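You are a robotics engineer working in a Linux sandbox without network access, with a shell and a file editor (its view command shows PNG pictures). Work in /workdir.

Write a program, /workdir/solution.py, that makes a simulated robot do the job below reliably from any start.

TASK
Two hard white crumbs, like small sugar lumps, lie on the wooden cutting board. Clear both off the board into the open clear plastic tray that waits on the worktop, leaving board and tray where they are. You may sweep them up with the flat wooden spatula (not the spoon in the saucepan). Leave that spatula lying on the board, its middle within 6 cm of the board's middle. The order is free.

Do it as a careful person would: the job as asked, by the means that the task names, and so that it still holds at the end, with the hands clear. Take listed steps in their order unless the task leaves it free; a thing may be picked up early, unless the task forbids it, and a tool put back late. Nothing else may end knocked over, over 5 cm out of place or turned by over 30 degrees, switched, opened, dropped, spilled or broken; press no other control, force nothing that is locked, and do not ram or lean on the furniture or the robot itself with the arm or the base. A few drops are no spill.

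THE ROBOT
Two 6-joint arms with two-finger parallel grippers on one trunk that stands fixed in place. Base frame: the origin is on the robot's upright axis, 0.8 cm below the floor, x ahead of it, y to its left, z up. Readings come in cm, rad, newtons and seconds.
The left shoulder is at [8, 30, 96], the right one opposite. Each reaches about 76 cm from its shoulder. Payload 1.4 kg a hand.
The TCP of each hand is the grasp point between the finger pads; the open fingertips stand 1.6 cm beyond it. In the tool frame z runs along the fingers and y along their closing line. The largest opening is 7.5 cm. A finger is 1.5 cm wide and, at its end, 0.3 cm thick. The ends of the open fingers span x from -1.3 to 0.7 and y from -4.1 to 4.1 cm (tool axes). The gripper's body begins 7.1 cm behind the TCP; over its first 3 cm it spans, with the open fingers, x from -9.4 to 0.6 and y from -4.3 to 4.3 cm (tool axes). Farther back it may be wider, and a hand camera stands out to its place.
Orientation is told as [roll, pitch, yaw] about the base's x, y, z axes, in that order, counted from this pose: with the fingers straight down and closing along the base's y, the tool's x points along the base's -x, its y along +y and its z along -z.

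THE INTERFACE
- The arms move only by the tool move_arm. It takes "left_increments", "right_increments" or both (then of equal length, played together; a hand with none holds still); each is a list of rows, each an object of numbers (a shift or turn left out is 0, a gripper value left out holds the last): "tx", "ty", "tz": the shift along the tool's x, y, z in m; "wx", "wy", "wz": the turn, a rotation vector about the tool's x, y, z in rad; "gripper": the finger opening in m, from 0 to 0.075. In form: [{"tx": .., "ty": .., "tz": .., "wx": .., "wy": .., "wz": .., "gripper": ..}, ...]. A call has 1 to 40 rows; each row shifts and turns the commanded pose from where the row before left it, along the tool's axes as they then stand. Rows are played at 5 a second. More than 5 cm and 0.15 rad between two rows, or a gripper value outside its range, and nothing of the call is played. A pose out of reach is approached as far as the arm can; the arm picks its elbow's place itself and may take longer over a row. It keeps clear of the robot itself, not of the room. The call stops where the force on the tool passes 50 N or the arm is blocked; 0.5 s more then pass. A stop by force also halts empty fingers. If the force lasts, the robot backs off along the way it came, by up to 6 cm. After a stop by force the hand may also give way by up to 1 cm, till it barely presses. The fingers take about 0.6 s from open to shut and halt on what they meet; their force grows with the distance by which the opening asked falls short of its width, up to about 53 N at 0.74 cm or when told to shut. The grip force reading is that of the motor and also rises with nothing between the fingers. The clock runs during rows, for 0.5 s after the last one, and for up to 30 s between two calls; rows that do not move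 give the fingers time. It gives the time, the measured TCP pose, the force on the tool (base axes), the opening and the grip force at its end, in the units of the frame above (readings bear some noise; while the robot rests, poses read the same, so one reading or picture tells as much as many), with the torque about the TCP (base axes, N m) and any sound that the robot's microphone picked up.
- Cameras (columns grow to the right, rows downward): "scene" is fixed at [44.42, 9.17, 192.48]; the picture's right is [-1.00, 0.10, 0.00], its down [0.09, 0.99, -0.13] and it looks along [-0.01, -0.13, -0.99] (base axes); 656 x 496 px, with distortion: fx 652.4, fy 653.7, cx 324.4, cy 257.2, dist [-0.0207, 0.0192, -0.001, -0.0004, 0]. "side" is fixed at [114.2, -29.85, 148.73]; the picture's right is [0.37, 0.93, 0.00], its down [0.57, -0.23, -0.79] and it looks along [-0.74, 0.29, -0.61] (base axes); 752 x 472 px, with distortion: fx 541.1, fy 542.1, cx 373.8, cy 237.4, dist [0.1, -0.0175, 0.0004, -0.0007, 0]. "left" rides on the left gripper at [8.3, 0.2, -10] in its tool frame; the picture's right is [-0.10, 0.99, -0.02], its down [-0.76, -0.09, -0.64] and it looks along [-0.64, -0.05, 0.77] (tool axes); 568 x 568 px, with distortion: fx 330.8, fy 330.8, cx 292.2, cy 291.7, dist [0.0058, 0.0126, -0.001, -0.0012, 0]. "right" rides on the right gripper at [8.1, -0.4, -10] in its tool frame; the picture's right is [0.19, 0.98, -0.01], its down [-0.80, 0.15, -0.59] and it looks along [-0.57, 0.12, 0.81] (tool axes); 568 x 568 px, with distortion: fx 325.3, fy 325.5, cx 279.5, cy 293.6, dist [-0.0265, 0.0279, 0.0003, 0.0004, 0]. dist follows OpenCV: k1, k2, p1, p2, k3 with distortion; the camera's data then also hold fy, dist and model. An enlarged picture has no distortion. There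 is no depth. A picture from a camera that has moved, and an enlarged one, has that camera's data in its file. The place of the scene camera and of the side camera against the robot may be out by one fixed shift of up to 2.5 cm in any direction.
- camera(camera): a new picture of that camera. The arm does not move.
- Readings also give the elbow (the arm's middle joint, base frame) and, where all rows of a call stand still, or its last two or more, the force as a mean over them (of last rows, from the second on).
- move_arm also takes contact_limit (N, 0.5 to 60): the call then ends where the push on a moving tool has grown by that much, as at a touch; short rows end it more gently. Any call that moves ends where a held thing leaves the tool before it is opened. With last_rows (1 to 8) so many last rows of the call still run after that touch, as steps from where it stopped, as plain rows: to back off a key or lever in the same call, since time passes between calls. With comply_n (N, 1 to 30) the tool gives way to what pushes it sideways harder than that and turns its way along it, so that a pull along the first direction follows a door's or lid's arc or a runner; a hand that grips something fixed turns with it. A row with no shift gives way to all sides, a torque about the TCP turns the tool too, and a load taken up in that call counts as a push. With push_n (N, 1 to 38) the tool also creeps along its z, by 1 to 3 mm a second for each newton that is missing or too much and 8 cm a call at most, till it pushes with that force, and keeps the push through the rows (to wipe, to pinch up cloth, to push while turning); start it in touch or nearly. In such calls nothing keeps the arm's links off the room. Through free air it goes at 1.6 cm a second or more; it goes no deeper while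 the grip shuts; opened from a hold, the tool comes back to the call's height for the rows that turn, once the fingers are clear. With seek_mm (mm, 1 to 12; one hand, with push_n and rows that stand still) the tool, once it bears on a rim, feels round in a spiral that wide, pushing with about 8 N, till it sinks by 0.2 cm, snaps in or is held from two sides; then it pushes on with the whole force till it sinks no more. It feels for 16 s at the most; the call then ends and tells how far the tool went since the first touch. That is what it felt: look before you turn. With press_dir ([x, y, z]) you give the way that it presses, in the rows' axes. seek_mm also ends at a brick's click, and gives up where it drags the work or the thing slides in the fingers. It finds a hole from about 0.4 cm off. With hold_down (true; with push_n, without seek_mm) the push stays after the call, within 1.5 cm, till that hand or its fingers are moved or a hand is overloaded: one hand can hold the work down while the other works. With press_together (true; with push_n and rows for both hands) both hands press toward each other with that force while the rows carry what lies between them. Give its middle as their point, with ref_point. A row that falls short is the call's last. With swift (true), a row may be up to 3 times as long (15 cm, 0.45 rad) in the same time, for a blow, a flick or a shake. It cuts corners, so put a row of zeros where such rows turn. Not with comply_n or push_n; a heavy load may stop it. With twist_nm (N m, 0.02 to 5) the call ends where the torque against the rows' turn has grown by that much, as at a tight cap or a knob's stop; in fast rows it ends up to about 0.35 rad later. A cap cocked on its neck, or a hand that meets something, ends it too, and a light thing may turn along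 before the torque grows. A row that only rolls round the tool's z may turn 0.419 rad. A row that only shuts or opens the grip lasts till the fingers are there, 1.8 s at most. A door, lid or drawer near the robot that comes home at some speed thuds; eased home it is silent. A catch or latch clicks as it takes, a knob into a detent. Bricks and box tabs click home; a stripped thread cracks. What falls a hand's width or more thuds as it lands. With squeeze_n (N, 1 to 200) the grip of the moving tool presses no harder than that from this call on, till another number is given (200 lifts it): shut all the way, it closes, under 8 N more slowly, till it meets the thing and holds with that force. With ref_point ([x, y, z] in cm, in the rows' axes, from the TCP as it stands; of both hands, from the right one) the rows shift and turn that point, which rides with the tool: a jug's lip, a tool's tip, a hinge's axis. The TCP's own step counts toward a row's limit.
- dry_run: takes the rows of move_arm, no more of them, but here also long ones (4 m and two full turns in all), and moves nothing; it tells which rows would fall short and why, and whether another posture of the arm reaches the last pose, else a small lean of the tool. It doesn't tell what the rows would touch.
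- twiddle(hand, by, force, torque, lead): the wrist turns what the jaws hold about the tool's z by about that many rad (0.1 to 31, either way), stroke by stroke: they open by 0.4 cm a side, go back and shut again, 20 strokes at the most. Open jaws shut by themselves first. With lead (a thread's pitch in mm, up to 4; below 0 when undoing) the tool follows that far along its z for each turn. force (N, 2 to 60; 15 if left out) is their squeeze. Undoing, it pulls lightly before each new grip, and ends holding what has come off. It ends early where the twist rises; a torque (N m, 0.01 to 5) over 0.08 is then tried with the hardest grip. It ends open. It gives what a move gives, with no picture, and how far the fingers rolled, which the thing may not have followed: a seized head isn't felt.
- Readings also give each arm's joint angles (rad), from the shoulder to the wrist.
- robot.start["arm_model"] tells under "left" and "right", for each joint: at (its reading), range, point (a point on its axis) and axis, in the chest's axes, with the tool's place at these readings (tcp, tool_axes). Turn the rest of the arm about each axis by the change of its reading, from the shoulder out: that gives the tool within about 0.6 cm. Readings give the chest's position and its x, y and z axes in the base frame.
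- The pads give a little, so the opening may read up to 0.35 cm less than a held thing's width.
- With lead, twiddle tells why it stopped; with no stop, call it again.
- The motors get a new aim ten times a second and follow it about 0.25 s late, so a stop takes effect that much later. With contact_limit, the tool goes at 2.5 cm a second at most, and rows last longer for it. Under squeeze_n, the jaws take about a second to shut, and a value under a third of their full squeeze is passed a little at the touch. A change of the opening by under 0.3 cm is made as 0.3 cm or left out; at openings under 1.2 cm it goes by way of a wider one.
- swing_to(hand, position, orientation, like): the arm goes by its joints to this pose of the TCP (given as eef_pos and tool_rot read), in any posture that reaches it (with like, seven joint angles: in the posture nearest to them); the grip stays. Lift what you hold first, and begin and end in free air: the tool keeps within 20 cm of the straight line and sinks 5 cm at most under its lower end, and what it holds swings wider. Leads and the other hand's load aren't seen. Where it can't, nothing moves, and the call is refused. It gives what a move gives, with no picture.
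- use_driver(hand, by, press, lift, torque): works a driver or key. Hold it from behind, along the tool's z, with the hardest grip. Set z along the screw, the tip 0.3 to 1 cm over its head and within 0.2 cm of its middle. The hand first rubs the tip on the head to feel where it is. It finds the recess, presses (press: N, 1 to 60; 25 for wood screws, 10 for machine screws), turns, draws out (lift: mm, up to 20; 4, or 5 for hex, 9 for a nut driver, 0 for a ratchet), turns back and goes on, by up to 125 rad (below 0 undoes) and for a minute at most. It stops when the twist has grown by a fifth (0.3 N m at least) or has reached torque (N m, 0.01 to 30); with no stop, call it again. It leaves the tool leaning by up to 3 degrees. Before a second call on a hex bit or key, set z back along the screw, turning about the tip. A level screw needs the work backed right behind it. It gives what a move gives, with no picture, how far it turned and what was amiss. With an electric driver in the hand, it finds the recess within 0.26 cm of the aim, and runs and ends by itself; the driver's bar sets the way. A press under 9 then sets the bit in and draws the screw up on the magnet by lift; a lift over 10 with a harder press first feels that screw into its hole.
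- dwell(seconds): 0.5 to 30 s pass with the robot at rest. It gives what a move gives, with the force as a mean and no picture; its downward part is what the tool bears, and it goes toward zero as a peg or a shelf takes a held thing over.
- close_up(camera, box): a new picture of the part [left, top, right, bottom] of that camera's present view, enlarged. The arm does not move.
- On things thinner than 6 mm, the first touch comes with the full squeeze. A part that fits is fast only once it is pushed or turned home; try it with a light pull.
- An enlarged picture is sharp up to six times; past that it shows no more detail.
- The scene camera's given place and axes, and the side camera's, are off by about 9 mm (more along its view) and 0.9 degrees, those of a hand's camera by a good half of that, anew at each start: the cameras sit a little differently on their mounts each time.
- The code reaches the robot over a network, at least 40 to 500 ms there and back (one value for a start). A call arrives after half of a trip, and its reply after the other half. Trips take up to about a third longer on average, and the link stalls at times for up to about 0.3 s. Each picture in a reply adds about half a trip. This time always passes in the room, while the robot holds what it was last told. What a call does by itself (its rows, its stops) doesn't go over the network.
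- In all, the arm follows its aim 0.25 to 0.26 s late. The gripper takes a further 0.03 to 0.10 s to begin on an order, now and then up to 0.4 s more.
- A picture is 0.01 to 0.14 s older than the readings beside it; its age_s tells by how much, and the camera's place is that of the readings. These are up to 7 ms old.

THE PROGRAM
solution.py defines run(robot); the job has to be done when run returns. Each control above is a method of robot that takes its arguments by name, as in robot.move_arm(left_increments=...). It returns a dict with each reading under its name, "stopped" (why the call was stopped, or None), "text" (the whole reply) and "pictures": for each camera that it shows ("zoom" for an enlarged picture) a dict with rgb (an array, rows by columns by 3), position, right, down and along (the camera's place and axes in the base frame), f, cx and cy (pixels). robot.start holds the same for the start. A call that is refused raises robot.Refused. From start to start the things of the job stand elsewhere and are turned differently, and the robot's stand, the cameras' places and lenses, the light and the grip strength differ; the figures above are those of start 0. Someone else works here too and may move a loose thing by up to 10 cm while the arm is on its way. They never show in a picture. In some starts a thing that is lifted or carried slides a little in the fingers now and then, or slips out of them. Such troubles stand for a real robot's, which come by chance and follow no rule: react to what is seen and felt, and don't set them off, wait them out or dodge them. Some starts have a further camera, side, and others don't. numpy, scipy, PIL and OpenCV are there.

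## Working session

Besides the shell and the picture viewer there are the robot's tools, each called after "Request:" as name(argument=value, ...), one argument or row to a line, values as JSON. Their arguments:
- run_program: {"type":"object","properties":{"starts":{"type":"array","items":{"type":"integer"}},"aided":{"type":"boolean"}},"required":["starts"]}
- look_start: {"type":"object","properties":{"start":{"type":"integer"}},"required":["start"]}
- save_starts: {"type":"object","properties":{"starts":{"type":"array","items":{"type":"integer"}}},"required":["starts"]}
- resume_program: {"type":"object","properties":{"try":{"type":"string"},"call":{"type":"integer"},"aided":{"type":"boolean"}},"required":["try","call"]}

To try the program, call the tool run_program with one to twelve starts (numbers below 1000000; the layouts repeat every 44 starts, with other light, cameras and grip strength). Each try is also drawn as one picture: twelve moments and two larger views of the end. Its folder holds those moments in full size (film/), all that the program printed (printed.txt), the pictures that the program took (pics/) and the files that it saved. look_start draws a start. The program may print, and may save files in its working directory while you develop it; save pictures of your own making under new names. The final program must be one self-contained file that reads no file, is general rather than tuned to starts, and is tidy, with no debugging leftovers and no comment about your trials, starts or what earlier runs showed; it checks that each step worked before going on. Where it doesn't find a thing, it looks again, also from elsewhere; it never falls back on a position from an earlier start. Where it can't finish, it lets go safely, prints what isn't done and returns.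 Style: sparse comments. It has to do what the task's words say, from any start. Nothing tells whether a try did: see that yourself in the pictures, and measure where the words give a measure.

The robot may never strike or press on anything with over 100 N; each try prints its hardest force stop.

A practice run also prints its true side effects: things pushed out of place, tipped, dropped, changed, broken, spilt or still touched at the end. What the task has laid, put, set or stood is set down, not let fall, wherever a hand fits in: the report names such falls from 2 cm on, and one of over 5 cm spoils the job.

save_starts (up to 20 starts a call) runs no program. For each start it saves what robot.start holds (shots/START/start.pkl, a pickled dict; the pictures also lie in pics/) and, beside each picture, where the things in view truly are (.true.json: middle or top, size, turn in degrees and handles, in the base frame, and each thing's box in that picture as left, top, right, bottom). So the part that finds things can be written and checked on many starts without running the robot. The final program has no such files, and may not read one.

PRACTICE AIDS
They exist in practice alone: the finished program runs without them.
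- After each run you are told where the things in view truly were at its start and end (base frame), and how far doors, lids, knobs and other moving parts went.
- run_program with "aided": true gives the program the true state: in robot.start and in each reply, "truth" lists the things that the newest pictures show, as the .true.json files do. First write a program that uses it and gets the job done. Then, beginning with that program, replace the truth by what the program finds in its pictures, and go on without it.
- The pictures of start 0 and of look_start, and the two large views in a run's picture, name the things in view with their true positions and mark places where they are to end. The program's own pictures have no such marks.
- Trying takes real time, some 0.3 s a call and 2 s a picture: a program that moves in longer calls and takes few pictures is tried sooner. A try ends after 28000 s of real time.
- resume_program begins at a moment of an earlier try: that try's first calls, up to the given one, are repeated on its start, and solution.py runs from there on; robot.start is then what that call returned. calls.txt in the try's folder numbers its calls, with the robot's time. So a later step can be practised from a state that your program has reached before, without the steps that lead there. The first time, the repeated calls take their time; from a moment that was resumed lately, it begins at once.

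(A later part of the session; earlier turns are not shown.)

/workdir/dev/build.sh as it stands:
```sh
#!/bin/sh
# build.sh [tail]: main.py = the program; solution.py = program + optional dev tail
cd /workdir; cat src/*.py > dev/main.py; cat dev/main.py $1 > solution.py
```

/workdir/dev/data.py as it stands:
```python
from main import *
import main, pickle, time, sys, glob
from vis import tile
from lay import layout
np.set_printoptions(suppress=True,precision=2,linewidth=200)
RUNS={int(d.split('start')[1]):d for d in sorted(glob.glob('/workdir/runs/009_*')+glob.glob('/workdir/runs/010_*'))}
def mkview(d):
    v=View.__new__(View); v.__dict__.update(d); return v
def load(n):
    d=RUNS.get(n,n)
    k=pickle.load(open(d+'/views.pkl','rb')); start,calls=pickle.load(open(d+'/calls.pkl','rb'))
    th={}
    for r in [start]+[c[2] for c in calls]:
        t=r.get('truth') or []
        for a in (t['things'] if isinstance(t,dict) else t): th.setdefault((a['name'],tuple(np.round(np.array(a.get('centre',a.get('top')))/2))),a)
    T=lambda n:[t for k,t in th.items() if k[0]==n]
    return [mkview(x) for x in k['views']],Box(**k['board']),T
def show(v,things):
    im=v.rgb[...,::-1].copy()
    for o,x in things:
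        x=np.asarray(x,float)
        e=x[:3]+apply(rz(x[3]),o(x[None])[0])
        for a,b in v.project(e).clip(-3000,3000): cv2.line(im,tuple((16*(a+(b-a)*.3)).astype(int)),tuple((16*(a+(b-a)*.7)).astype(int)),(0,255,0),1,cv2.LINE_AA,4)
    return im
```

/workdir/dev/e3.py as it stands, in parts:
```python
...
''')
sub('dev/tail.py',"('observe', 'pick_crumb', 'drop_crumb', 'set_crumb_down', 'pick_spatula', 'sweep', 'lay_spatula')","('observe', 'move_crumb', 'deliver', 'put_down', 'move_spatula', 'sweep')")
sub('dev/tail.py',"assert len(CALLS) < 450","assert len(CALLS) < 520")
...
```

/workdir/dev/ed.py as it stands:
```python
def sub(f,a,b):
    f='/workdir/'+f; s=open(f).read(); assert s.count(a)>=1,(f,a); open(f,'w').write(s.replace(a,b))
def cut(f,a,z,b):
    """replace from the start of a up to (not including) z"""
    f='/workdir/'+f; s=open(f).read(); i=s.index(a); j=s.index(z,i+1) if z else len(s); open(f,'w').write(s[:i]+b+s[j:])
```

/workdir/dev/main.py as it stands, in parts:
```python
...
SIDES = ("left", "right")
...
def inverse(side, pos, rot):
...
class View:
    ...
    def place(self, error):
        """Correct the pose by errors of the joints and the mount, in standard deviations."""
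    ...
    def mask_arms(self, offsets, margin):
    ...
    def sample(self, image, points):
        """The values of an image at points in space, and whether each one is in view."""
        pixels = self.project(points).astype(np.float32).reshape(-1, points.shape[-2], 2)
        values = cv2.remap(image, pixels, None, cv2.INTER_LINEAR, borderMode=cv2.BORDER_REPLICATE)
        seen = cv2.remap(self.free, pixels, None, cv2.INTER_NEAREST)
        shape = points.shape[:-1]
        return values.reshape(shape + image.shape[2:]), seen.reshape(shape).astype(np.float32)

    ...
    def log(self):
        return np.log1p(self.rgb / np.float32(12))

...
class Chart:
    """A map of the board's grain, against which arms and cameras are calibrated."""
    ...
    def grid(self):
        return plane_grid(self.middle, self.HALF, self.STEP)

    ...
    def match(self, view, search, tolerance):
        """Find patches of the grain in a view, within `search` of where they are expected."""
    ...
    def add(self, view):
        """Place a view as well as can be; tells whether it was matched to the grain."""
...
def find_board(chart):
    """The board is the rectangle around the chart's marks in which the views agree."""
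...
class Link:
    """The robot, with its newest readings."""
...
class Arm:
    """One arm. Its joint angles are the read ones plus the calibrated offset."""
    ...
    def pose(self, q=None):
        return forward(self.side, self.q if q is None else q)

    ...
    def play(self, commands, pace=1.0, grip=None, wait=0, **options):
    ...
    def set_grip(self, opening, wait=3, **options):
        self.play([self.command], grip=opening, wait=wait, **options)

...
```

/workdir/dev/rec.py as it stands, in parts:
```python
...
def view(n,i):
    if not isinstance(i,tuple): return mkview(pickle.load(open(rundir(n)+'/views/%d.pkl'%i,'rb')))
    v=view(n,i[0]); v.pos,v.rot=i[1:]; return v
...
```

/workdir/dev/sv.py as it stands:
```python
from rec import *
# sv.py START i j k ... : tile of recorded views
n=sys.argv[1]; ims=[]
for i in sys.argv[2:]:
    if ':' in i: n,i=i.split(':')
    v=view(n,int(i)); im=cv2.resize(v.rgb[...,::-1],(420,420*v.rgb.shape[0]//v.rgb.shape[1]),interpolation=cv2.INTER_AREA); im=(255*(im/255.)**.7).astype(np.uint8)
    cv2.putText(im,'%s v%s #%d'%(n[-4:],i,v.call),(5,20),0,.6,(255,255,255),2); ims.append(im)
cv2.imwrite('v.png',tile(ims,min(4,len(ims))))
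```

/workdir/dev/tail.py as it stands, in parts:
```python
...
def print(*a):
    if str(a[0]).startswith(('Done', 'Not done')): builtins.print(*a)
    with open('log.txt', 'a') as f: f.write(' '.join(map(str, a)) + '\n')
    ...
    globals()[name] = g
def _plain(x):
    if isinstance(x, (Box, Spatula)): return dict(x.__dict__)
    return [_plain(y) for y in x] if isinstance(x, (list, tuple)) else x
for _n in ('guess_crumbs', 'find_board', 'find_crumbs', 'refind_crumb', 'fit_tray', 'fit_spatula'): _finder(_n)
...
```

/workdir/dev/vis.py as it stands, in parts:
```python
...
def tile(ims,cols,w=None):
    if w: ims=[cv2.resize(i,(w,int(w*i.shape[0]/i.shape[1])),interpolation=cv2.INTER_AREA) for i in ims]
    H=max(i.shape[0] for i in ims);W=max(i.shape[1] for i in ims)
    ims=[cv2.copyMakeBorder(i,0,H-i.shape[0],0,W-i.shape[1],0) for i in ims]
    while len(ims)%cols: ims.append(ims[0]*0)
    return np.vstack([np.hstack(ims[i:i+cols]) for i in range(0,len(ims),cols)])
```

Request:
run_program(
  starts=[228,259,237,238,239,240,241,242],
  aided=true,
)

```text
start 228: the program crashed; ended at 459 s after 188 calls; force stops 0; side effects: none; picture: runs/017_start228/film.png
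truly, at the start (base frame, cm): sugar cube middle [59.4, -20.1, 86.5], turned -102.0 degrees; food box middle [54.1, -2.8, 86.7], turned -168.0 degrees; sugar cube middle [50.4, -18.1, 86.5], turned -102.0 degrees; wooden spatula middle [37.7, -15.7, 84.5], turned 85.0 degrees; board top [52.7, -29.1, 86.0], turned -102.0 degrees; wooden board middle [52.7, -29.1, 85.0], turned -102.0 degrees; small burner cap middle [52.7, 23.7, 86.2], turned -96.0 degrees; small burner crown middle [52.7, 23.7, 85.4], turned -96.0 degrees; front right ring knob middle [51.0, 10.6, 85.6], turned to 0.0 degrees (shut 0.0, open 160.0); cloth drawer middle [49.5, -25.5, 71.4], slid to 0.0 (shut 0.0, open 35.3); front left ring knob middle [56.4, 10.0, 85.6], turned to 0.0 degrees (shut 0.0, open 160.0); narrow pan support middle [63.5, 23.5, 86.1], turned -96.0 degrees; wooden spoon middle [54.2, 41.2, 96.3], turned 45.0 degrees; back left ring knob middle [61.7, 9.4, 85.6], turned to 0.0 degrees (shut 0.0, open 160.0); utensil drawer middle [53.4, 8.8, 71.5], slid to 0.0 (shut 0.0, open 35.3); black saucepan middle [55.0, 39.0, 94.8], turned -92.0 degrees
truly, at the end (base frame, cm): sugar cube middle [51.0, -4.1, 84.8], turned -82.0 degrees; food box middle [54.1, -2.8, 86.7], turned -168.0 degrees; sugar cube middle [54.0, -1.6, 85.1], turned 21.0 degrees; wooden spatula middle [52.5, -29.9, 86.5], turned -109.0 degrees; board top [52.7, -29.0, 86.0], turned -102.0 degrees; wooden spoon middle [54.2, 41.2, 96.3], turned 45.0 degrees; wooden board middle [52.7, -29.0, 85.0], turned -102.0 degrees; small burner cap middle [52.7, 23.7, 86.2], turned -96.0 degrees; small burner crown middle [52.7, 23.7, 85.4], turned -96.0 degrees; black saucepan middle [55.0, 39.0, 94.8], turned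 -92.0 degrees
truly, parts that move: front right ring knob turns from 0 (shut) to 160 (open) degrees: 0 at the start, 0 to 0 on the way, 0 at the end; cloth drawer slides from 0 (shut) to 353 (open) mm: 0 at the start, 0 to 0 on the way, 0 at the end; front left ring knob turns from 0 (shut) to 160 (open) degrees: 0 at the start, 0 to 0 on the way, 0 at the end; back left ring knob turns from 0 (shut) to 160 (open) degrees: 0 at the start, 0 to 0 on the way, 0 at the end; utensil drawer slides from 0 (shut) to 353 (open) mm: 0 at the start, 0 to 0 on the way, 0 at the end; back right ring knob turns from 0 (shut) to 160 (open) degrees: 0 at the start, 0 to 0 on the way, 0 at the end; cutlery drawer slides from 0 (shut) to 353 (open) mm: 0 at the start, 0 to 0 on the way, 0 at the end; dial turns from 0 (shut) to 355 (open) degrees: 0 at the start, 0 to 0 on the way, 0 at the end
Done.
Traceback (most recent call last):
  File "solution.py", line 1653, in run
    pickle.dump(EVENTS, open('events.pkl', 'wb'))
    ~~~~~~~~~~~^^^^^^^^^^^^^^^^^^^^^^^^^^^^^^^^^^
_pickle.PicklingError: Can't pickle <class '<run_path>.View'>: import of module '<run_path>' failed

start 259: the program crashed; ended at 535 s after 240 calls; force stops 0; side effects: none; picture: runs/017_start259/film.png
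truly, at the start (base frame, cm): sugar cube middle [76.1, 12.0, 97.8], turned -82.0 degrees; food box middle [69.9, 31.1, 98.1], turned -8.0 degrees; sugar cube middle [65.7, 10.5, 97.8], turned -82.0 degrees; wooden spatula middle [52.0, 1.0, 95.5], turned -92.0 degrees; board top [72.5, -0.3, 97.2], turned -82.0 degrees; front right ring knob middle [52.6, 41.1, 96.8], turned to 0.0 degrees (shut 0.0, open 160.0); small burner cap middle [51.5, 56.1, 97.5], turned -85.0 degrees; small burner crown middle [51.5, 56.1, 96.6], turned -85.0 degrees; front left ring knob middle [58.8, 41.7, 96.8], turned to 0.0 degrees (shut 0.0, open 160.0); utensil drawer middle [55.8, 39.7, 80.7], slid to 0.0 (shut 0.0, open 40.2); back left ring knob middle [64.8, 42.2, 96.8], turned to 0.0 degrees (shut 0.0, open 160.0); narrow pan support middle [63.6, 58.4, 97.4], turned -85.0 degrees
truly, at the end (base frame, cm): sugar cube middle [72.8, 30.7, 95.9], turned -142.0 degrees; food box middle [69.9, 31.1, 98.1], turned -8.0 degrees; sugar cube middle [67.0, 33.7, 96.2], turned -91.0 degrees; wooden spatula middle [70.9, 1.1, 97.9], turned -38.0 degrees; board top [72.5, -0.4, 97.2], turned -82.0 degrees; front right ring knob middle [52.6, 41.1, 96.8], turned to 0.0 degrees (shut 0.0, open 160.0); small burner cap middle [51.5, 56.1, 97.5], turned -85.0 degrees; small burner crown middle [51.5, 56.1, 96.6], turned -85.0 degrees; front left ring knob middle [58.8, 41.7, 96.8], turned to 0.0 degrees (shut 0.0, open 160.0)
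truly, parts that move: front right ring knob turns from 0 (shut) to 160 (open) degrees: 0 at the start, 0 to 0 on the way, 0 at the end; front left ring knob turns from 0 (shut) to 160 (open) degrees: 0 at the start, 0 to 0 on the way, 0 at the end; utensil drawer slides from 0 (shut) to 402 (open) mm: 0 at the start, 0 to 0 on the way, 0 at the end; back left ring knob turns from 0 (shut) to 160 (open) degrees: 0 at the start, 0 to 0 on the way, 0 at the end; back right ring knob turns from 0 (shut) to 160 (open) degrees: 0 at the start, 0 to 0 on the way, 0 at the end; cloth drawer slides from 0 (shut) to 402 (open) mm: 0 at the start, 0 to 0 on the way, 0 at the end; lighter button slides from 0 (shut) to 4 (open) mm: -0 at the start, -0 to -0 on the way, -0 at the end; spice drawer slides from 0 (shut) to 402 (open) mm: 0 at the start, 0 to 0 on the way, 0 at the end
Done.
Traceback (most recent call last):
  File "solution.py", line 1653, in run
    pickle.dump(EVENTS, open('events.pkl', 'wb'))
    ~~~~~~~~~~~^^^^^^^^^^^^^^^^^^^^^^^^^^^^^^^^^^
_pickle.PicklingError: Can't pickle <class '<run_path>.View'>: import of module '<run_path>' failed

start 237: the program crashed; ended at 515 s after 193 calls; force stops 0; side effects: none; picture: runs/017_start237/film.png
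truly, at the start (base frame, cm): sugar cube middle [28.7, 81.8, 100.0], turned 0.0 degrees; food box middle [8.3, 75.0, 100.3], turned 70.0 degrees; sugar cube middle [28.8, 71.1, 100.0], turned 0.0 degrees; wooden spatula middle [30.8, 57.2, 97.6], turned 173.0 degrees; board top [40.5, 76.5, 99.3], turned 0.0 degrees
truly, at the end (base frame, cm): sugar cube middle [11.1, 78.7, 98.3], turned -58.0 degrees; food box middle [8.3, 75.0, 100.3], turned 70.0 degrees; sugar cube middle [7.3, 72.3, 98.1], turned -6.0 degrees; wooden spatula middle [41.0, 76.2, 99.9], turned -150.0 degrees; board top [40.5, 76.5, 99.3], turned 0.0 degrees
truly, parts that move: front right ring knob turns from 0 (shut) to 160 (open) degrees: 0 at the start, 0 to 0 on the way, 0 at the end; front left ring knob turns from 0 (shut) to 160 (open) degrees: 0 at the start, 0 to 0 on the way, 0 at the end; back left ring knob turns from 0 (shut) to 160 (open) degrees: 0 at the start, 0 to 0 on the way, 0 at the end; cloth drawer slides from 0 (shut) to 407 (open) mm: 0 at the start, 0 to 0 on the way, 0 at the end; utensil drawer slides from 0 (shut) to 407 (open) mm: 0 at the start, 0 to 0 on the way, 0 at the end; back right ring knob turns from 0 (shut) to 160 (open) degrees: 0 at the start, 0 to 0 on the way, 0 at the end; dial turns from 0 (shut) to 355 (open) degrees: 0 at the start, 0 to 0 on the way, 0 at the end; spice drawer slides from 0 (shut) to 407 (open) mm: 0 at the start, 0 to 0 on the way, 0 at the end
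Done.
Traceback (most recent call last):
  File "solution.py", line 1653, in run
    pickle.dump(EVENTS, open('events.pkl', 'wb'))
    ~~~~~~~~~~~^^^^^^^^^^^^^^^^^^^^^^^^^^^^^^^^^^
_pickle.PicklingError: Can't pickle <class '<run_path>.View'>: import of module '<run_path>' failed

start 238: the program crashed; ended at 526 s after 202 calls; force stops 0; side effects: none; picture: runs/017_start238/film.png
truly, at the start (base frame, cm): sugar cube middle [61.6, -8.8, 87.9], turned -107.0 degrees; food box middle [56.6, 9.1, 88.2], turned -105.0 degrees; sugar cube middle [52.5, -6.1, 87.9], turned -107.0 degrees; wooden spatula middle [36.2, -9.5, 85.8], turned 89.0 degrees; board top [54.1, -17.4, 87.3], turned -107.0 degrees; small burner cap middle [45.4, 34.2, 87.6], turned -87.0 degrees; small burner crown middle [45.4, 34.2, 86.8], turned -87.0 degrees; front right ring knob middle [45.9, 20.7, 87.0], turned to 0.0 degrees (shut 0.0, open 160.0); front left ring knob middle [51.5, 21.0, 87.0], turned to 0.0 degrees (shut 0.0, open 160.0); wooden board middle [54.1, -17.4, 86.3], turned -107.0 degrees; utensil drawer middle [48.7, 19.3, 72.6], slid to 0.0 (shut 0.0, open 36.0); narrow pan support middle [56.3, 35.8, 87.5], turned -87.0 degrees; wooden spoon middle [43.9, 52.0, 97.8], turned 55.0 degrees; back left ring knob middle [56.9, 21.3, 87.0], turned to 0.0 degrees (shut 0.0, open 160.0); cloth drawer middle [50.6, -15.8, 72.5], slid to 0.0 (shut 0.0, open 36.0); black saucepan middle [45.1, 50.0, 96.3], turned -83.0 degrees
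truly, at the end (base frame, cm): sugar cube middle [57.2, 4.8, 86.4], turned 87.0 degrees; food box middle [56.6, 9.1, 88.2], turned -105.0 degrees; sugar cube middle [57.2, 9.8, 86.2], turned -96.0 degrees; wooden spatula middle [54.5, -17.7, 87.9], turned 62.0 degrees; board top [54.2, -17.4, 87.3], turned -107.0 degrees; wooden spoon middle [43.9, 52.0, 97.8], turned 55.0 degrees; small burner cap middle [45.4, 34.2, 87.6], turned -87.0 degrees; small burner crown middle [45.4, 34.2, 86.8], turned -87.0 degrees; front right ring knob middle [45.9, 20.7, 87.0], turned to 0.0 degrees (shut 0.0, open 160.0); black saucepan middle [45.1, 50.0, 96.3], turned -83.0 degrees; front left ring knob middle [51.5, 21.0, 87.0], turned to 0.0 degrees (shut 0.0, open 160.0); narrow pan support middle [56.3, 35.8, 87.5], turned -87.0 degrees; wooden board middle [54.2, -17.4, 86.3], turned -107.0 degrees
truly, parts that move: front right ring knob turns from 0 (shut) to 160 (open) degrees: 0 at the start, 0 to 0 on the way, 0 at the end; front left ring knob turns from 0 (shut) to 160 (open) degrees: 0 at the start, 0 to 0 on the way, 0 at the end; utensil drawer slides from 0 (shut) to 360 (open) mm: 0 at the start, 0 to 0 on the way, 0 at the end; back left ring knob turns from 0 (shut) to 160 (open) degrees: 0 at the start, 0 to 0 on the way, 0 at the end; cloth drawer slides from 0 (shut) to 360 (open) mm: 0 at the start, 0 to 0 on the way, 0 at the end; cutlery drawer slides from 0 (shut) to 360 (open) mm: 0 at the start, 0 to 0 on the way, 0 at the end; back right ring knob turns from 0 (shut) to 160 (open) degrees: 0 at the start, 0 to 0 on the way, 0 at the end; dial turns from 0 (shut) to 355 (open) degrees: 0 at the start, 0 to 0 on the way, 0 at the end
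Done.
Traceback (most recent call last):
  File "solution.py", line 1653, in run
    pickle.dump(EVENTS, open('events.pkl', 'wb'))
    ~~~~~~~~~~~^^^^^^^^^^^^^^^^^^^^^^^^^^^^^^^^^^
_pickle.PicklingError: Can't pickle <class '<run_path>.View'>: import of module '<run_path>' failed

start 239: the program crashed; ended at 377 s after 167 calls; force stops 0; side effects: none; picture: runs/017_start239/film.png
truly, at the start (base frame, cm): sugar cube middle [66.4, -15.8, 90.0], turned -96.0 degrees; food box middle [68.2, -1.6, 90.2], turned -25.0 degrees; sugar cube middle [56.8, -14.8, 90.0], turned -96.0 degrees; wooden spatula middle [46.0, -18.0, 87.8], turned -97.0 degrees; board top [60.5, -25.9, 89.3], turned -96.0 degrees; small burner crown middle [55.0, 22.2, 88.7], turned -95.0 degrees; small burner cap middle [55.0, 22.2, 89.6], turned -95.0 degrees; cloth drawer middle [53.1, -29.2, 74.2], slid to 0.0 (shut 0.0, open 36.8); wooden spoon middle [56.0, 40.4, 100.0], turned 47.0 degrees; wooden board middle [60.5, -25.9, 88.3], turned -96.0 degrees; large burner cap middle [57.1, 46.7, 89.7], turned 36.0 degrees; large burner crown middle [57.1, 46.7, 88.7], turned -95.0 degrees; black saucepan middle [57.0, 38.2, 98.5], turned -91.0 degrees; front right ring knob middle [53.6, 8.5, 89.0], turned to 0.0 degrees (shut 0.0, open 160.0); cutlery drawer middle [58.9, 40.6, 74.2], slid to 0.0 (shut 0.0, open 36.8); front left ring knob middle [59.2, 8.0, 89.0], turned to 0.0 degrees (shut 0.0, open 160.0)
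truly, at the end (base frame, cm): sugar cube middle [70.8, -0.5, 88.2], turned 61.0 degrees; food box middle [68.3, -1.6, 90.2], turned -25.0 degrees; sugar cube middle [71.6, -3.3, 88.2], turned -46.0 degrees; wooden spatula middle [59.9, -26.2, 89.9], turned -132.0 degrees; board top [60.5, -25.9, 89.3], turned -96.0 degrees; wooden spoon middle [56.0, 40.4, 100.0], turned 47.0 degrees; black saucepan middle [57.0, 38.2, 98.5], turned -91.0 degrees; small burner cap middle [55.0, 22.2, 89.6], turned -95.0 degrees; small burner crown middle [55.0, 22.2, 88.7], turned -95.0 degrees; large burner cap middle [57.1, 46.7, 89.7], turned 36.0 degrees; front right ring knob middle [53.6, 8.5, 89.0], turned to 0.0 degrees (shut 0.0, open 160.0)
truly, parts that move: cloth drawer slides from 0 (shut) to 368 (open) mm: 0 at the start, 0 to 0 on the way, 0 at the end; front right ring knob turns from 0 (shut) to 160 (open) degrees: 0 at the start, 0 to 0 on the way, 0 at the end; cutlery drawer slides from 0 (shut) to 368 (open) mm: 0 at the start, 0 to 0 on the way, 0 at the end; front left ring knob turns from 0 (shut) to 160 (open) degrees: 0 at the start, 0 to 0 on the way, 0 at the end; utensil drawer slides from 0 (shut) to 368 (open) mm: 0 at the start, 0 to 0 on the way, 0 at the end; back left ring knob turns from 0 (shut) to 160 (open) degrees: 0 at the start, 0 to 0 on the way, 0 at the end; back right ring knob turns from 0 (shut) to 160 (open) degrees: 0 at the start, 0 to 0 on the way, 0 at the end; lighter button slides from 0 (shut) to 4 (open) mm: -0 at the start, -0 to -0 on the way, -0 at the end
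Done.
Traceback (most recent call last):
  File "solution.py", line 1653, in run
    pickle.dump(EVENTS, open('events.pkl', 'wb'))
    ~~~~~~~~~~~^^^^^^^^^^^^^^^^^^^^^^^^^^^^^^^^^^
_pickle.PicklingError: Can't pickle <class '<run_path>.View'>: import of module '<run_path>' failed

start 240: the program crashed; ended at 481 s after 198 calls; force stops 0; side effects: none; picture: runs/017_start240/film.png
truly, at the start (base frame, cm): sugar cube middle [65.0, -20.2, 86.1], turned -87.0 degrees; food box middle [58.7, -6.2, 86.3], turned 88.0 degrees; sugar cube middle [55.8, -20.7, 86.1], turned -87.0 degrees; wooden spatula middle [36.9, -30.4, 84.1], turned 107.0 degrees; board top [60.9, -30.6, 85.6], turned -87.0 degrees; small burner cap middle [51.2, 21.3, 85.8], turned -95.0 degrees; small burner crown middle [51.2, 21.3, 85.0], turned -95.0 degrees; front right ring knob middle [49.8, 8.2, 85.2], turned to 0.0 degrees (shut 0.0, open 160.0); cloth drawer middle [49.3, -27.7, 71.1], slid to 0.0 (shut 0.0, open 35.1); wooden board middle [60.9, -30.6, 84.5], turned -87.0 degrees; front left ring knob middle [55.3, 7.8, 85.2], turned to 0.0 degrees (shut 0.0, open 160.0); wooden spoon middle [52.3, 38.8, 95.8], turned 47.0 degrees; narrow pan support middle [62.0, 21.4, 85.7], turned -95.0 degrees; black saucepan middle [53.2, 36.6, 94.3], turned -91.0 degrees; back left ring knob middle [60.5, 7.3, 85.2], turned to 0.0 degrees (shut 0.0, open 160.0); large burner crown middle [53.3, 44.8, 85.0], turned -95.0 degrees
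truly, at the end (base frame, cm): sugar cube middle [57.6, -1.2, 84.5], turned -136.0 degrees; food box middle [58.7, -6.2, 86.3], turned 88.0 degrees; sugar cube middle [60.4, -5.3, 84.5], turned -35.0 degrees; wooden spatula middle [61.8, -30.9, 86.1], turned -121.0 degrees; board top [60.9, -30.6, 85.6], turned -87.0 degrees; wooden spoon middle [52.3, 38.8, 95.8], turned 47.0 degrees; small burner cap middle [51.2, 21.3, 85.8], turned -95.0 degrees; black saucepan middle [53.2, 36.6, 94.3], turned -91.0 degrees; small burner crown middle [51.2, 21.3, 85.0], turned -95.0 degrees; front right ring knob middle [49.8, 8.2, 85.2], turned to 0.0 degrees (shut 0.0, open 160.0)
truly, parts that move: front right ring knob turns from 0 (shut) to 160 (open) degrees: 0 at the start, 0 to 0 on the way, 0 at the end; cloth drawer slides from 0 (shut) to 351 (open) mm: 0 at the start, 0 to 0 on the way, 0 at the end; front left ring knob turns from 0 (shut) to 160 (open) degrees: 0 at the start, 0 to 0 on the way, 0 at the end; back left ring knob turns from 0 (shut) to 160 (open) degrees: 0 at the start, 0 to 0 on the way, 0 at the end; utensil drawer slides from 0 (shut) to 351 (open) mm: 0 at the start, 0 to 0 on the way, 0 at the end; cutlery drawer slides from 0 (shut) to 351 (open) mm: 0 at the start, 0 to 0 on the way, 0 at the end; back right ring knob turns from 0 (shut) to 160 (open) degrees: 0 at the start, 0 to 0 on the way, 0 at the end; lighter button slides from 0 (shut) to 4 (open) mm: -0 at the start, -0 to -0 on the way, -0 at the end
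Done.
Traceback (most recent call last):
  File "solution.py", line 1653, in run
    pickle.dump(EVENTS, open('events.pkl', 'wb'))
    ~~~~~~~~~~~^^^^^^^^^^^^^^^^^^^^^^^^^^^^^^^^^^
_pickle.PicklingError: Can't pickle <class '<run_path>.View'>: import of module '<run_path>' failed

start 241: the program crashed; ended at 445 s after 192 calls; force stops 0; side effects: none; picture: runs/017_start241/film.png
truly, at the start (base frame, cm): sugar cube middle [70.5, -14.1, 97.6], turned -95.0 degrees; food box middle [66.9, 4.8, 97.7], turned 113.0 degrees; sugar cube middle [60.0, -13.3, 97.6], turned -95.0 degrees; wooden spatula middle [38.4, -24.6, 95.2], turned -107.0 degrees; board top [64.3, -25.3, 96.9], turned -95.0 degrees; small burner cap middle [52.8, 34.1, 97.1], turned -94.0 degrees; small burner crown middle [52.8, 34.1, 96.3], turned -94.0 degrees; front right ring knob middle [51.5, 19.1, 96.5], turned to 0.0 degrees (shut 0.0, open 160.0); front left ring knob middle [57.7, 18.7, 96.5], turned to 0.0 degrees (shut 0.0, open 160.0); wooden spoon middle [53.6, 54.0, 108.6], turned 48.0 degrees; utensil drawer middle [54.4, 17.2, 80.4], slid to 0.0 (shut 0.0, open 40.1); narrow pan support middle [65.1, 34.4, 97.1], turned -94.0 degrees; back left ring knob middle [63.7, 18.3, 96.5], turned to 0.0 degrees (shut 0.0, open 160.0); black saucepan middle [54.7, 51.6, 106.9], turned -90.0 degrees; back right ring knob middle [69.5, 17.9, 96.5], turned to 0.0 degrees (shut 0.0, open 160.0); cutlery drawer middle [56.7, 54.3, 80.4], slid to 0.0 (shut 0.0, open 40.1)
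truly, at the end (base frame, cm): sugar cube middle [67.7, 4.8, 95.8], turned -150.0 degrees; food box middle [66.9, 4.9, 97.7], turned 113.0 degrees; sugar cube middle [66.4, 8.6, 95.8], turned 139.0 degrees; wooden spatula middle [64.3, -26.3, 97.5], turned -138.0 degrees; board top [64.3, -25.3, 96.9], turned -95.0 degrees; small burner cap middle [52.8, 34.1, 97.1], turned -94.0 degrees; small burner crown middle [52.8, 34.1, 96.3], turned -94.0 degrees; front right ring knob middle [51.5, 19.1, 96.5], turned to 0.0 degrees (shut 0.0, open 160.0); wooden spoon middle [53.6, 54.0, 108.6], turned 48.0 degrees; front left ring knob middle [57.7, 18.7, 96.5], turned to 0.0 degrees (shut 0.0, open 160.0); black saucepan middle [54.7, 51.6, 106.9], turned -90.0 degrees; narrow pan support middle [65.1, 34.4, 97.1], turned -94.0 degrees; back left ring knob middle [63.7, 18.3, 96.5], turned to 0.0 degrees (shut 0.0, open 160.0)
truly, parts that move: front right ring knob turns from 0 (shut) to 160 (open) degrees: 0 at the start, 0 to 0 on the way, 0 at the end; front left ring knob turns from 0 (shut) to 160 (open) degrees: 0 at the start, 0 to 0 on the way, 0 at the end; utensil drawer slides from 0 (shut) to 401 (open) mm: 0 at the start, 0 to 0 on the way, 0 at the end; back left ring knob turns from 0 (shut) to 160 (open) degrees: 0 at the start, 0 to 0 on the way, 0 at the end; back right ring knob turns from 0 (shut) to 160 (open) degrees: 0 at the start, 0 to 0 on the way, 0 at the end; cutlery drawer slides from 0 (shut) to 401 (open) mm: 0 at the start, 0 to 0 on the way, 0 at the end; cloth drawer slides from 0 (shut) to 401 (open) mm: 0 at the start, 0 to 0 on the way, 0 at the end; dial turns from 0 (shut) to 355 (open) degrees: 0 at the start, 0 to 0 on the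 way, 0 at the end
Done.
Traceback (most recent call last):
  File "solution.py", line 1653, in run
    pickle.dump(EVENTS, open('events.pkl', 'wb'))
    ~~~~~~~~~~~^^^^^^^^^^^^^^^^^^^^^^^^^^^^^^^^^^
_pickle.PicklingError: Can't pickle <class '<run_path>.View'>: import of module '<run_path>' failed

start 242: the program crashed; ended at 484 s after 221 calls; force stops 0; side effects: none; picture: runs/017_start242/film.png
truly, at the start (base frame, cm): sugar cube middle [66.3, 56.4, 99.4], turned -66.0 degrees; food box middle [38.5, 59.9, 99.7], turned 1.0 degrees; sugar cube middle [56.5, 52.1, 99.4], turned -66.0 degrees; wooden spatula middle [40.2, 26.4, 97.0], turned -50.0 degrees; board top [66.1, 43.4, 98.8], turned -66.0 degrees; front right ring knob middle [26.6, 69.1, 98.3], turned to 0.0 degrees (shut 0.0, open 160.0); front left ring knob middle [31.5, 73.1, 98.3], turned to 0.0 degrees (shut 0.0, open 160.0); utensil drawer middle [30.0, 69.7, 82.0], slid to 0.0 (shut 0.0, open 40.8); back left ring knob middle [36.3, 76.9, 98.3], turned to 0.0 degrees (shut 0.0, open 160.0); small burner cap middle [17.3, 81.3, 99.0], turned -52.0 degrees; small burner crown middle [17.3, 81.3, 98.1], turned -52.0 degrees; cloth drawer middle [54.8, 38.4, 81.9], slid to 0.0 (shut 0.0, open 40.8); back right ring knob middle [40.9, 80.6, 98.3], turned to 0.0 degrees (shut 0.0, open 160.0); wooden board middle [66.1, 43.4, 97.6], turned -66.0 degrees; narrow pan support middle [26.3, 89.9, 98.9], turned -52.0 degrees
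truly, at the end (base frame, cm): sugar cube middle [42.9, 58.9, 97.5], turned 5.0 degrees; food box middle [38.5, 59.9, 99.7], turned 1.0 degrees; sugar cube middle [38.9, 59.4, 97.5], turned -13.0 degrees; wooden spatula middle [65.4, 41.8, 99.4], turned -23.0 degrees; board top [66.1, 43.4, 98.8], turned -66.0 degrees; front right ring knob middle [26.6, 69.1, 98.3], turned to 0.0 degrees (shut 0.0, open 160.0); front left ring knob middle [31.5, 73.1, 98.3], turned to 0.0 degrees (shut 0.0, open 160.0); back left ring knob middle [36.3, 76.9, 98.3], turned to 0.0 degrees (shut 0.0, open 160.0); small burner cap middle [17.3, 81.3, 99.0], turned -52.0 degrees; small burner crown middle [17.3, 81.3, 98.1], turned -52.0 degrees
truly, parts that move: front right ring knob turns from 0 (shut) to 160 (open) degrees: 0 at the start, 0 to 0 on the way, 0 at the end; front left ring knob turns from 0 (shut) to 160 (open) degrees: 0 at the start, 0 to 0 on the way, 0 at the end; utensil drawer slides from 0 (shut) to 408 (open) mm: 0 at the start, 0 to 0 on the way, 0 at the end; back left ring knob turns from 0 (shut) to 160 (open) degrees: 0 at the start, 0 to 0 on the way, 0 at the end; cloth drawer slides from 0 (shut) to 408 (open) mm: 0 at the start, 0 to 0 on the way, 0 at the end; back right ring knob turns from 0 (shut) to 160 (open) degrees: 0 at the start, 0 to 0 on the way, 0 at the end; lighter button slides from 0 (shut) to 4 (open) mm: -0 at the start, -0 to -0 on the way, -0 at the end; spice drawer slides from 0 (shut) to 408 (open) mm: 0 at the start, 0 to 0 on the way, 0 at the end
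Done.
Traceback (most recent call last):
  File "solution.py", line 1653, in run
    pickle.dump(EVENTS, open('events.pkl', 'wb'))
    ~~~~~~~~~~~^^^^^^^^^^^^^^^^^^^^^^^^^^^^^^^^^^
_pickle.PicklingError: Can't pickle <class '<run_path>.View'>: import of module '<run_path>' failed
```

```bash
cd /workdir/dev && python - <<'E'
from ed import *
sub('dev/tail.py',"def _plain(x):\n","def _plain(x):\n    if isinstance(x, View): return None\n")
E
sh build.sh dev/tail.py; cat > sm <<'E'
#!/usr/bin/env python3
# sm GLOB : one short line per run
import sys,glob,re
for d in sorted(sum((glob.glob('/workdir/runs/'+a+'*') for a in sys.argv[1:]),[])):
    out=[]; F=0; bad=0; n=0; looks=0
    for l in open(d+'/log.txt'):
        m=re.match(r'(MOVE_CRUMB|MOVE_SPATULA|SWEEP) #\d+ \[Plan\((\w)\w+ ([\d.]+)',l)
        if m: out.append({'MOVE_CRUMB':'C','MOVE_SPATULA':'S','SWEEP':'W'}[m[1]]+m[2]+'%.0f'%float(m[3]))
        elif l.startswith('PUT_DOWN'): out.append('P')
        elif l.startswith('OBSERVE'): out.append('|')
        elif m:=re.match(r'  (refind_crumb|fit_tray|fit_spatula) \[0([\d.]+)',l): out.append(m[2])
        elif l.startswith(('Setback','TRACE','Not done','SOUND')): out.append('<'+l.strip()[:110]+'>')
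        elif l.startswith('END'): out.append(re.sub('END real time ','',l.strip()).split(' rss')[0]+' n'+l.split('calls ')[1].strip())
        elif m:=re.search(r' F \[(.*?)\]',l): F=max(F,sum(float(x)**2 for x in m[1].split(','))**.5)
        if re.search(r' view\d+ (left|right) ',l) and out.count('|')==1 and len(out)==1: n+=1; bad+='False' in l
    print(d.split('start')[1],'m%d/%d'%(n-bad,n),'F%.0f'%F,*out)
E
chmod +x sm; ./sm 017
```

```text
228 m2/2 F14 | <Setback: the board was not found.> | Cr4 .59 .46 | Cr5 .56 .47 | Sr0 .56 P | 553 cpu 97 n188 views 58
237 m8/10 F14 | Cl4 .52 .38 | Cl5 .47 .35 | Sl2 .29 <Setback: the spatula does not show at its place.> | Sl2 .57 P | 588 cpu 89 n193 views 60
238 m13/14 F16 | Cl4 .51 .51 | Cr6 .52 .42 | Sr0 .16 <Setback: the spatula does not show at its place.> | Sr0 .55 P | 616 cpu 104 n202 views 62
239 m13/14 F16 | Cr7 .53 .43 | Cr7 .46 .40 | Sr1 .58 P | 470 cpu 89 n167 views 51
240 m13/14 F15 | Cr4 .53 .45 | Cr6 .50 .42 | Sr1 .21 <Setback: the spatula does not show at its place.> | Sr1 .55 P | 592 cpu 105 n198 views 62
241 m13/14 F17 | Cr7 .50 .53 | Sr7 .50 Wr4 P | Cr9 .47 .52 | <SOUND heard: thud> 562 cpu 94 n192 views 55
242 m8/10 F16 | Cl4 .50 .38 | Sl8 .34 <Setback: the fingers missed.> | Sl8 .59 Wl4 P | Cl6 .48 .44 | 600 cpu 92 n221 views 62
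259 m12/14 F16 | Cl8 .44 .47 | Sl20 .57 Wl10 P | Cr34 .42 P | Cl7 .55 .41 | 653 cpu 104 n240 views 63
```

```bash
cd /workdir/dev && grep -v '^    #' ../runs/017_start228/log.txt | grep -v TRUE | cut -c1-120 | head -24; grep -B8 -A4 SOUND ../runs/017_start241/log.txt | cut -c1-150; cat > t33.py <<'E'
from rec import *
n=sys.argv[1]; mid=np.array(eval(sys.argv[2])); ids=list(map(int,sys.argv[3:]))
def fresh(i):
    v=view(n,i); v.play[:]=0; v.place(np.zeros(12)); v.noise=.5; v.mask_arms({s:0 for s in SIDES},22); return v
V=[fresh(i) for i in ids]
c=Chart(mid,V[0]); ims=[]
for v in V[1:]: print(c.add(v),len(v.points),c.middle)
for v in V:
    im,seen=v.sample(v.rgb,c.grid()); im=(im*(.4+.6*seen[...,None])).astype(np.uint8)[...,::-1].copy()
    for p in v.points: cv2.circle(im,tuple(((p-c.middle)[:2]*10+360).astype(int)),3,(0,255,0),-1)
    ims.append(cv2.resize(im,(400,400)))
ims.append(cv2.resize(cv2.cvtColor((c.agreement.clip(0,1)*255).astype(np.uint8),cv2.COLOR_GRAY2BGR),(400,400)))
cv2.imwrite('v.png',tile(ims,4))
print(find_board(c))
E
python t33.py 228 "[54.66,-11.77,87.7]" 4 5 6 2>&1 | tail -4
```

```text
OBSERVE #4 [] t8
  guess_crumbs [0.84, [ 51.41 -11.67  82.7 ]]
  guess_crumbs [1.68, [53.67 -9.   89.7 ]]
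  #18 view5 right True 77 play 2.4 noise 0.57 z 86.58
  #20 view6 right True 96 play 2.9 noise 0.45 z 85.59
Setback: the board was not found.
OBSERVE #20 [] t43
  guess_crumbs [0.94, [53.07 -9.02 83.2 ]]
  guess_crumbs [2.55, [ 55.05 -17.98  85.7 ]]
  #35 view12 right True 84 play 0.4 noise 0.34 z 85.61
  #37 view13 right True 97 play 0.7 noise 0.34 z 85.73
  find_board Box([ 53.69 -29.94  85.73] 78 [30.1  22.74] h2.2)
  #39 view14 right True 75 play 0.3 noise 0.36 z 85.78
  #41 view15 right True 39 play 1.3 noise 0.27 z 86.35
  #43 view16 right True 77 play 1.1 noise 0.30 z 86.07
  #45 view17 right True 52 play 0.9 noise 0.28 z 86.15
  #48 view18 scene True 89 play 0.0 noise 0.43 z 86.17
  #49 view19 side True 89 play 0.0 noise 0.42 z 86.21
  #53 view20 left True 79 play 0.2 noise 0.28 z 86.21
  #55 view21 left True 78 play 0.9 noise 0.35 z 86.41
  #57 view22 left True 89 play 2.1 noise 0.38 z 86.45
  #59 view23 left True 65 play 1.1 noise 0.32 z 86.41
  find_board Box([ 52.14 -30.41  86.45] 77 [30.08 20.25] h2.1)
  find_crumbs [[0.65, Box([ 59.07 -21.34  87.46] -12 [1.55 1.55] h1.0)], [0.64, Box([ 50.05 -19.26  87.43] -12 [1.58 1.5
   TRUE sugar  [65.8, 5.2, 101.3] -59.0 [100.4, 102.2] {'tilt': 22}
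    #177 410s r [ 64.6    4.25 102.06] dp [ 0.16 -0.33 -1.03] dq [-0.3  0.3  1.  -0.3  0.1  0.1] F [7.9, 4.6, 1.8] gap 2.51 
   TRUE sugar  [65.7, 5.3, 101.4] -59.0 [100.4, 102.3] {'tilt': 22}
    #178 412s r [ 64.55   4.26 102.03] dp [-0.03 -0.08 -1.24] dq [ 0.  -0.   2.1 -1.2  0.2  0.2] F [-9.7, -6.0, -4.9] gap 2.51 
   TRUE sugar  [65.3, 5.0, 105.4] -59.0 [104.5, 106.4] {'tilt': 23}
    #179 414s r [ 64.53   4.05 106.15] dp [-0.03 -0.22  0.63] dq [-0.2 -1.2  1.4 -1.1 -0.1 -0. ] F [-13.7, -7.8, -5.5] gap 2.51 
OBSERVE #179 [] t526
   TRUE sugar  [67.7, 4.8, 95.8] -150.0 [95.0, 96.6] {'tilt': 90}
SOUND heard: thud
    #180 419s r [ 52.4   -9.74 117.66] dp [ 0.31  0.17 -0.73] dq [ 0.1  0.3  1.1 -1.   0.1 -0.5] F [1.1, 1.2, 0.8] gap 2.51 
    #181 421s r [ 52.33  -9.72 117.73] dp [ 0.22  0.19 -0.67] dq [ 0.1  0.1  1.3 -1.  -0.  -0.2] F [5.4, 1.6, 5.0] gap 7.5 
  #182 view49 right True 14 play 1.1 noise 0.33 z 96.46
    #183 424s r [ 51.27 -28.37 118.39] dp [ 0.39 -0.03 -0.58] dq [ 0.2  0.7  0.2 -0.3  0.3  0.1] F [2.7, -0.3, 2.6] gap 7.5 
True 85 [ 54.66 -11.77  84.37]
True 96 [ 54.66 -11.77  85.34]
Box(top=array([ 41.55, -12.78,  85.34]), yaw=np.float64(2.340065450533533), half=array([14.66, 11.21]), height=np.float64(2.2172380068046014))
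```

View /workdir/dev/v.png

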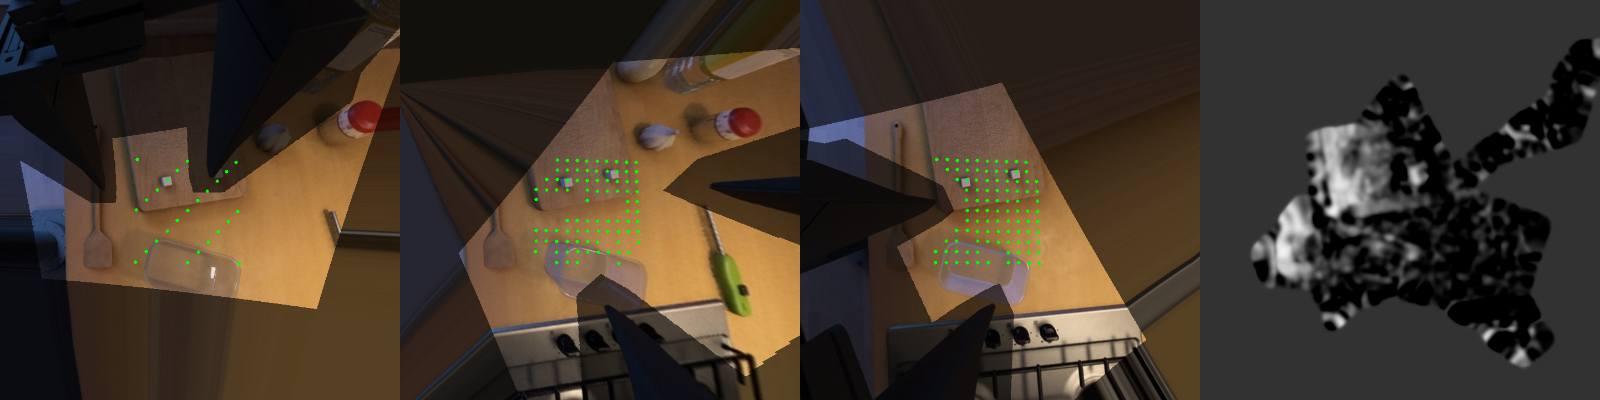

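```bash
cd /workdir/dev && grep -n -A26 'DELIVER' ../runs/017_start241/log.txt | tail -24 | head -20 | cut -d- -f2- | sed -E 's/  */ /g; s/ dq \[[^]]*\]//' | cut -c1-120; python - <<'E'
import re,glob
for d in sorted(glob.glob('/workdir/runs/01[567]*')):
    print(d[-3:],re.findall(r'(?:DROP_CRUMB.*tilt ([\d.]+))',open(d+'/log.txt').read()),end=' ')
E
grep -n ' view' ../runs/017_start241/log.txt | sed -n '40,46p' | cut -c1-40;  python sv.py 241 45 46 49
```

```text
 #171 view46 right False 0 play 0.0 noise 0.50 z 96.46
 #172 view47 scene False 0 play 0.0 noise 0.50 z 96.46
 #173 view48 side True 28 play 0.0 noise 0.36 z 96.46
 fit_tray [0.52, Box([ 66.9 3.91 100.36] 112 [16.84 9.59] h6.0)]
 lower #173 [[ 64.62 4.36 101.75], ndarray] t516
 TRUE sugar [65.5, 5.5, 102.3] -59.0 [101.3, 103.2] {'tilt': 21}
 #174 407s r [ 64.62 4.36 102.95] dp [ 0.31 -0.24 -1.15] F [4.4, 2.1, 0.1] gap 1.51 
 TRUE sugar [65.5, 5.5, 101.8] -59.0 [100.9, 102.8] {'tilt': 21}
 #175 408s r [ 64.62 4.2 102.61] dp [ 0.23 -0.32 -0.98] F [7.4, 4.7, 1.5] gap 1.51 
 TRUE sugar [65.5, 5.6, 101.2] -59.0 [100.3, 102.1] {'tilt': 21}
 #176 409s r [ 64.53 4.31 101.91] dp [ 0.09 -0.27 -1.19] F [8.9, 5.5, 2.7] gap 1.51 
 TRUE sugar [65.8, 5.2, 101.3] -59.0 [100.4, 102.2] {'tilt': 22}
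 #177 410s r [ 64.6 4.25 102.06] dp [ 0.16 -0.33 -1.03] F [7.9, 4.6, 1.8] gap 2.51 
 TRUE sugar [65.7, 5.3, 101.4] -59.0 [100.4, 102.3] {'tilt': 22}
 #178 412s r [ 64.55 4.26 102.03] dp [-0.03 -0.08 -1.24] F [-9.7, -6.0, -4.9] gap 2.51 
 TRUE sugar [65.3, 5.0, 105.4] -59.0 [104.5, 106.4] {'tilt': 23}
 #179 414s r [ 64.53 4.05 106.15] dp [-0.03 -0.22 0.63] F [-13.7, -7.8, -5.5] gap 2.51 
OBSERVE #179 [] t526
 TRUE sugar [67.7, 4.8, 95.8] -150.0 [95.0, 96.6] {'tilt': 90}
SOUND heard: thud
222 ['1.03', '1.08'] 225 ['1.03', '1.19'] 229 ['1.19'] 259 ['0.92'] 226 ['0.90', '1.15'] 227 ['0.63', '1.00'] 228 [] 229 ['1.24', '1.27'] 230 ['0.75', '0.66'] 231 ['0.48', '0.63'] 232 ['0.69', '0.72'] 233 ['0.92', '0.96', '0.99'] 234 ['0.43', '0.45'] 235 ['0.83', '0.98'] 236 ['0.68', '0.77'] 259 ['0.92'] 228 [] 237 [] 238 [] 239 [] 240 [] 241 [] 242 [] 259 [] 230:  #156 view44 side True 81 play 0.0 
238:  #160 view45 right True 20 play 2.2
255:  #171 view46 right False 0 play 0.0
256:  #172 view47 scene False 0 play 0.0
257:  #173 view48 side True 28 play 0.0 
277:  #182 view49 right True 14 play 1.1
279:  #184 view50 right True 68 play 1.7
```

View /workdir/dev/v.png

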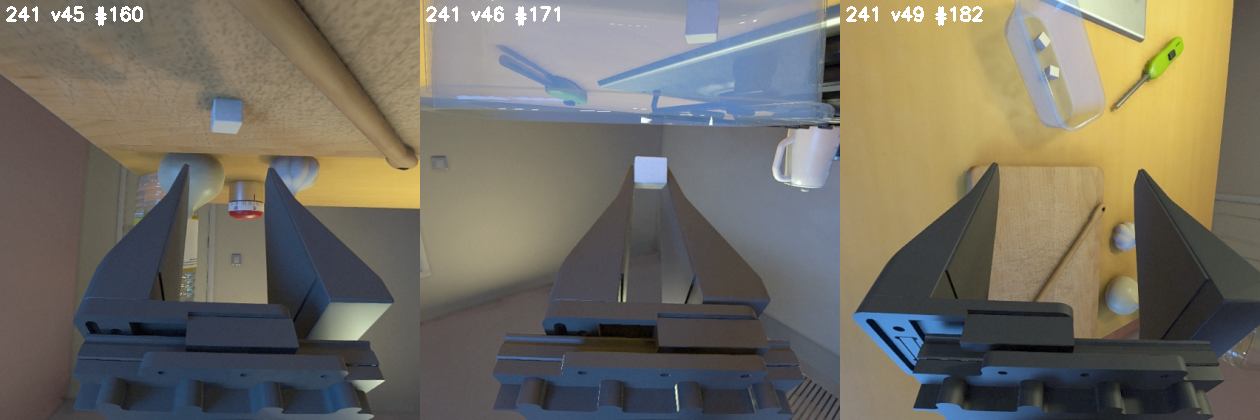

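```bash
cd /workdir/dev && sed -n '176,180p' ../runs/017_start241/calls.txt | cut -c1-100; cat > tail_x.py <<'E'

def run(robot):
    np.set_printoptions(suppress=True, precision=2)
    link = Link(robot); arm = Arm(link, 'right')
    arm.command = inverse('right', arm.pose()[0] + [0, 0.2, 1.0], arm.pose()[1])
    def say(what):
        t = link.readings.get('truth') or []
        print(what, link.readings['time_s'], arm.gap, [x['centre'] for x in (t['things'] if isinstance(t, dict) else t) if x['name'] == 'sugar cube' and x['centre'][1] < 8])
    print(arm.pose()[1][2]); say('start')
    arm.set_grip(0, wait=5); say('shut')
    arm.set_grip(2.5); say('open')
    arm.set_grip(2.5); say('wait')
    arm.set_grip(3.5); say('wider')
    arm.set_grip(3.5, wait=10); say('wait')
E
sh build.sh dev/tail_x.py
```

```text
176 408.8 s move_arm
177 410.5 s move_arm
178 411.6 s move_arm
179 413.5 s move_arm
180 418.8 s move_arm
```

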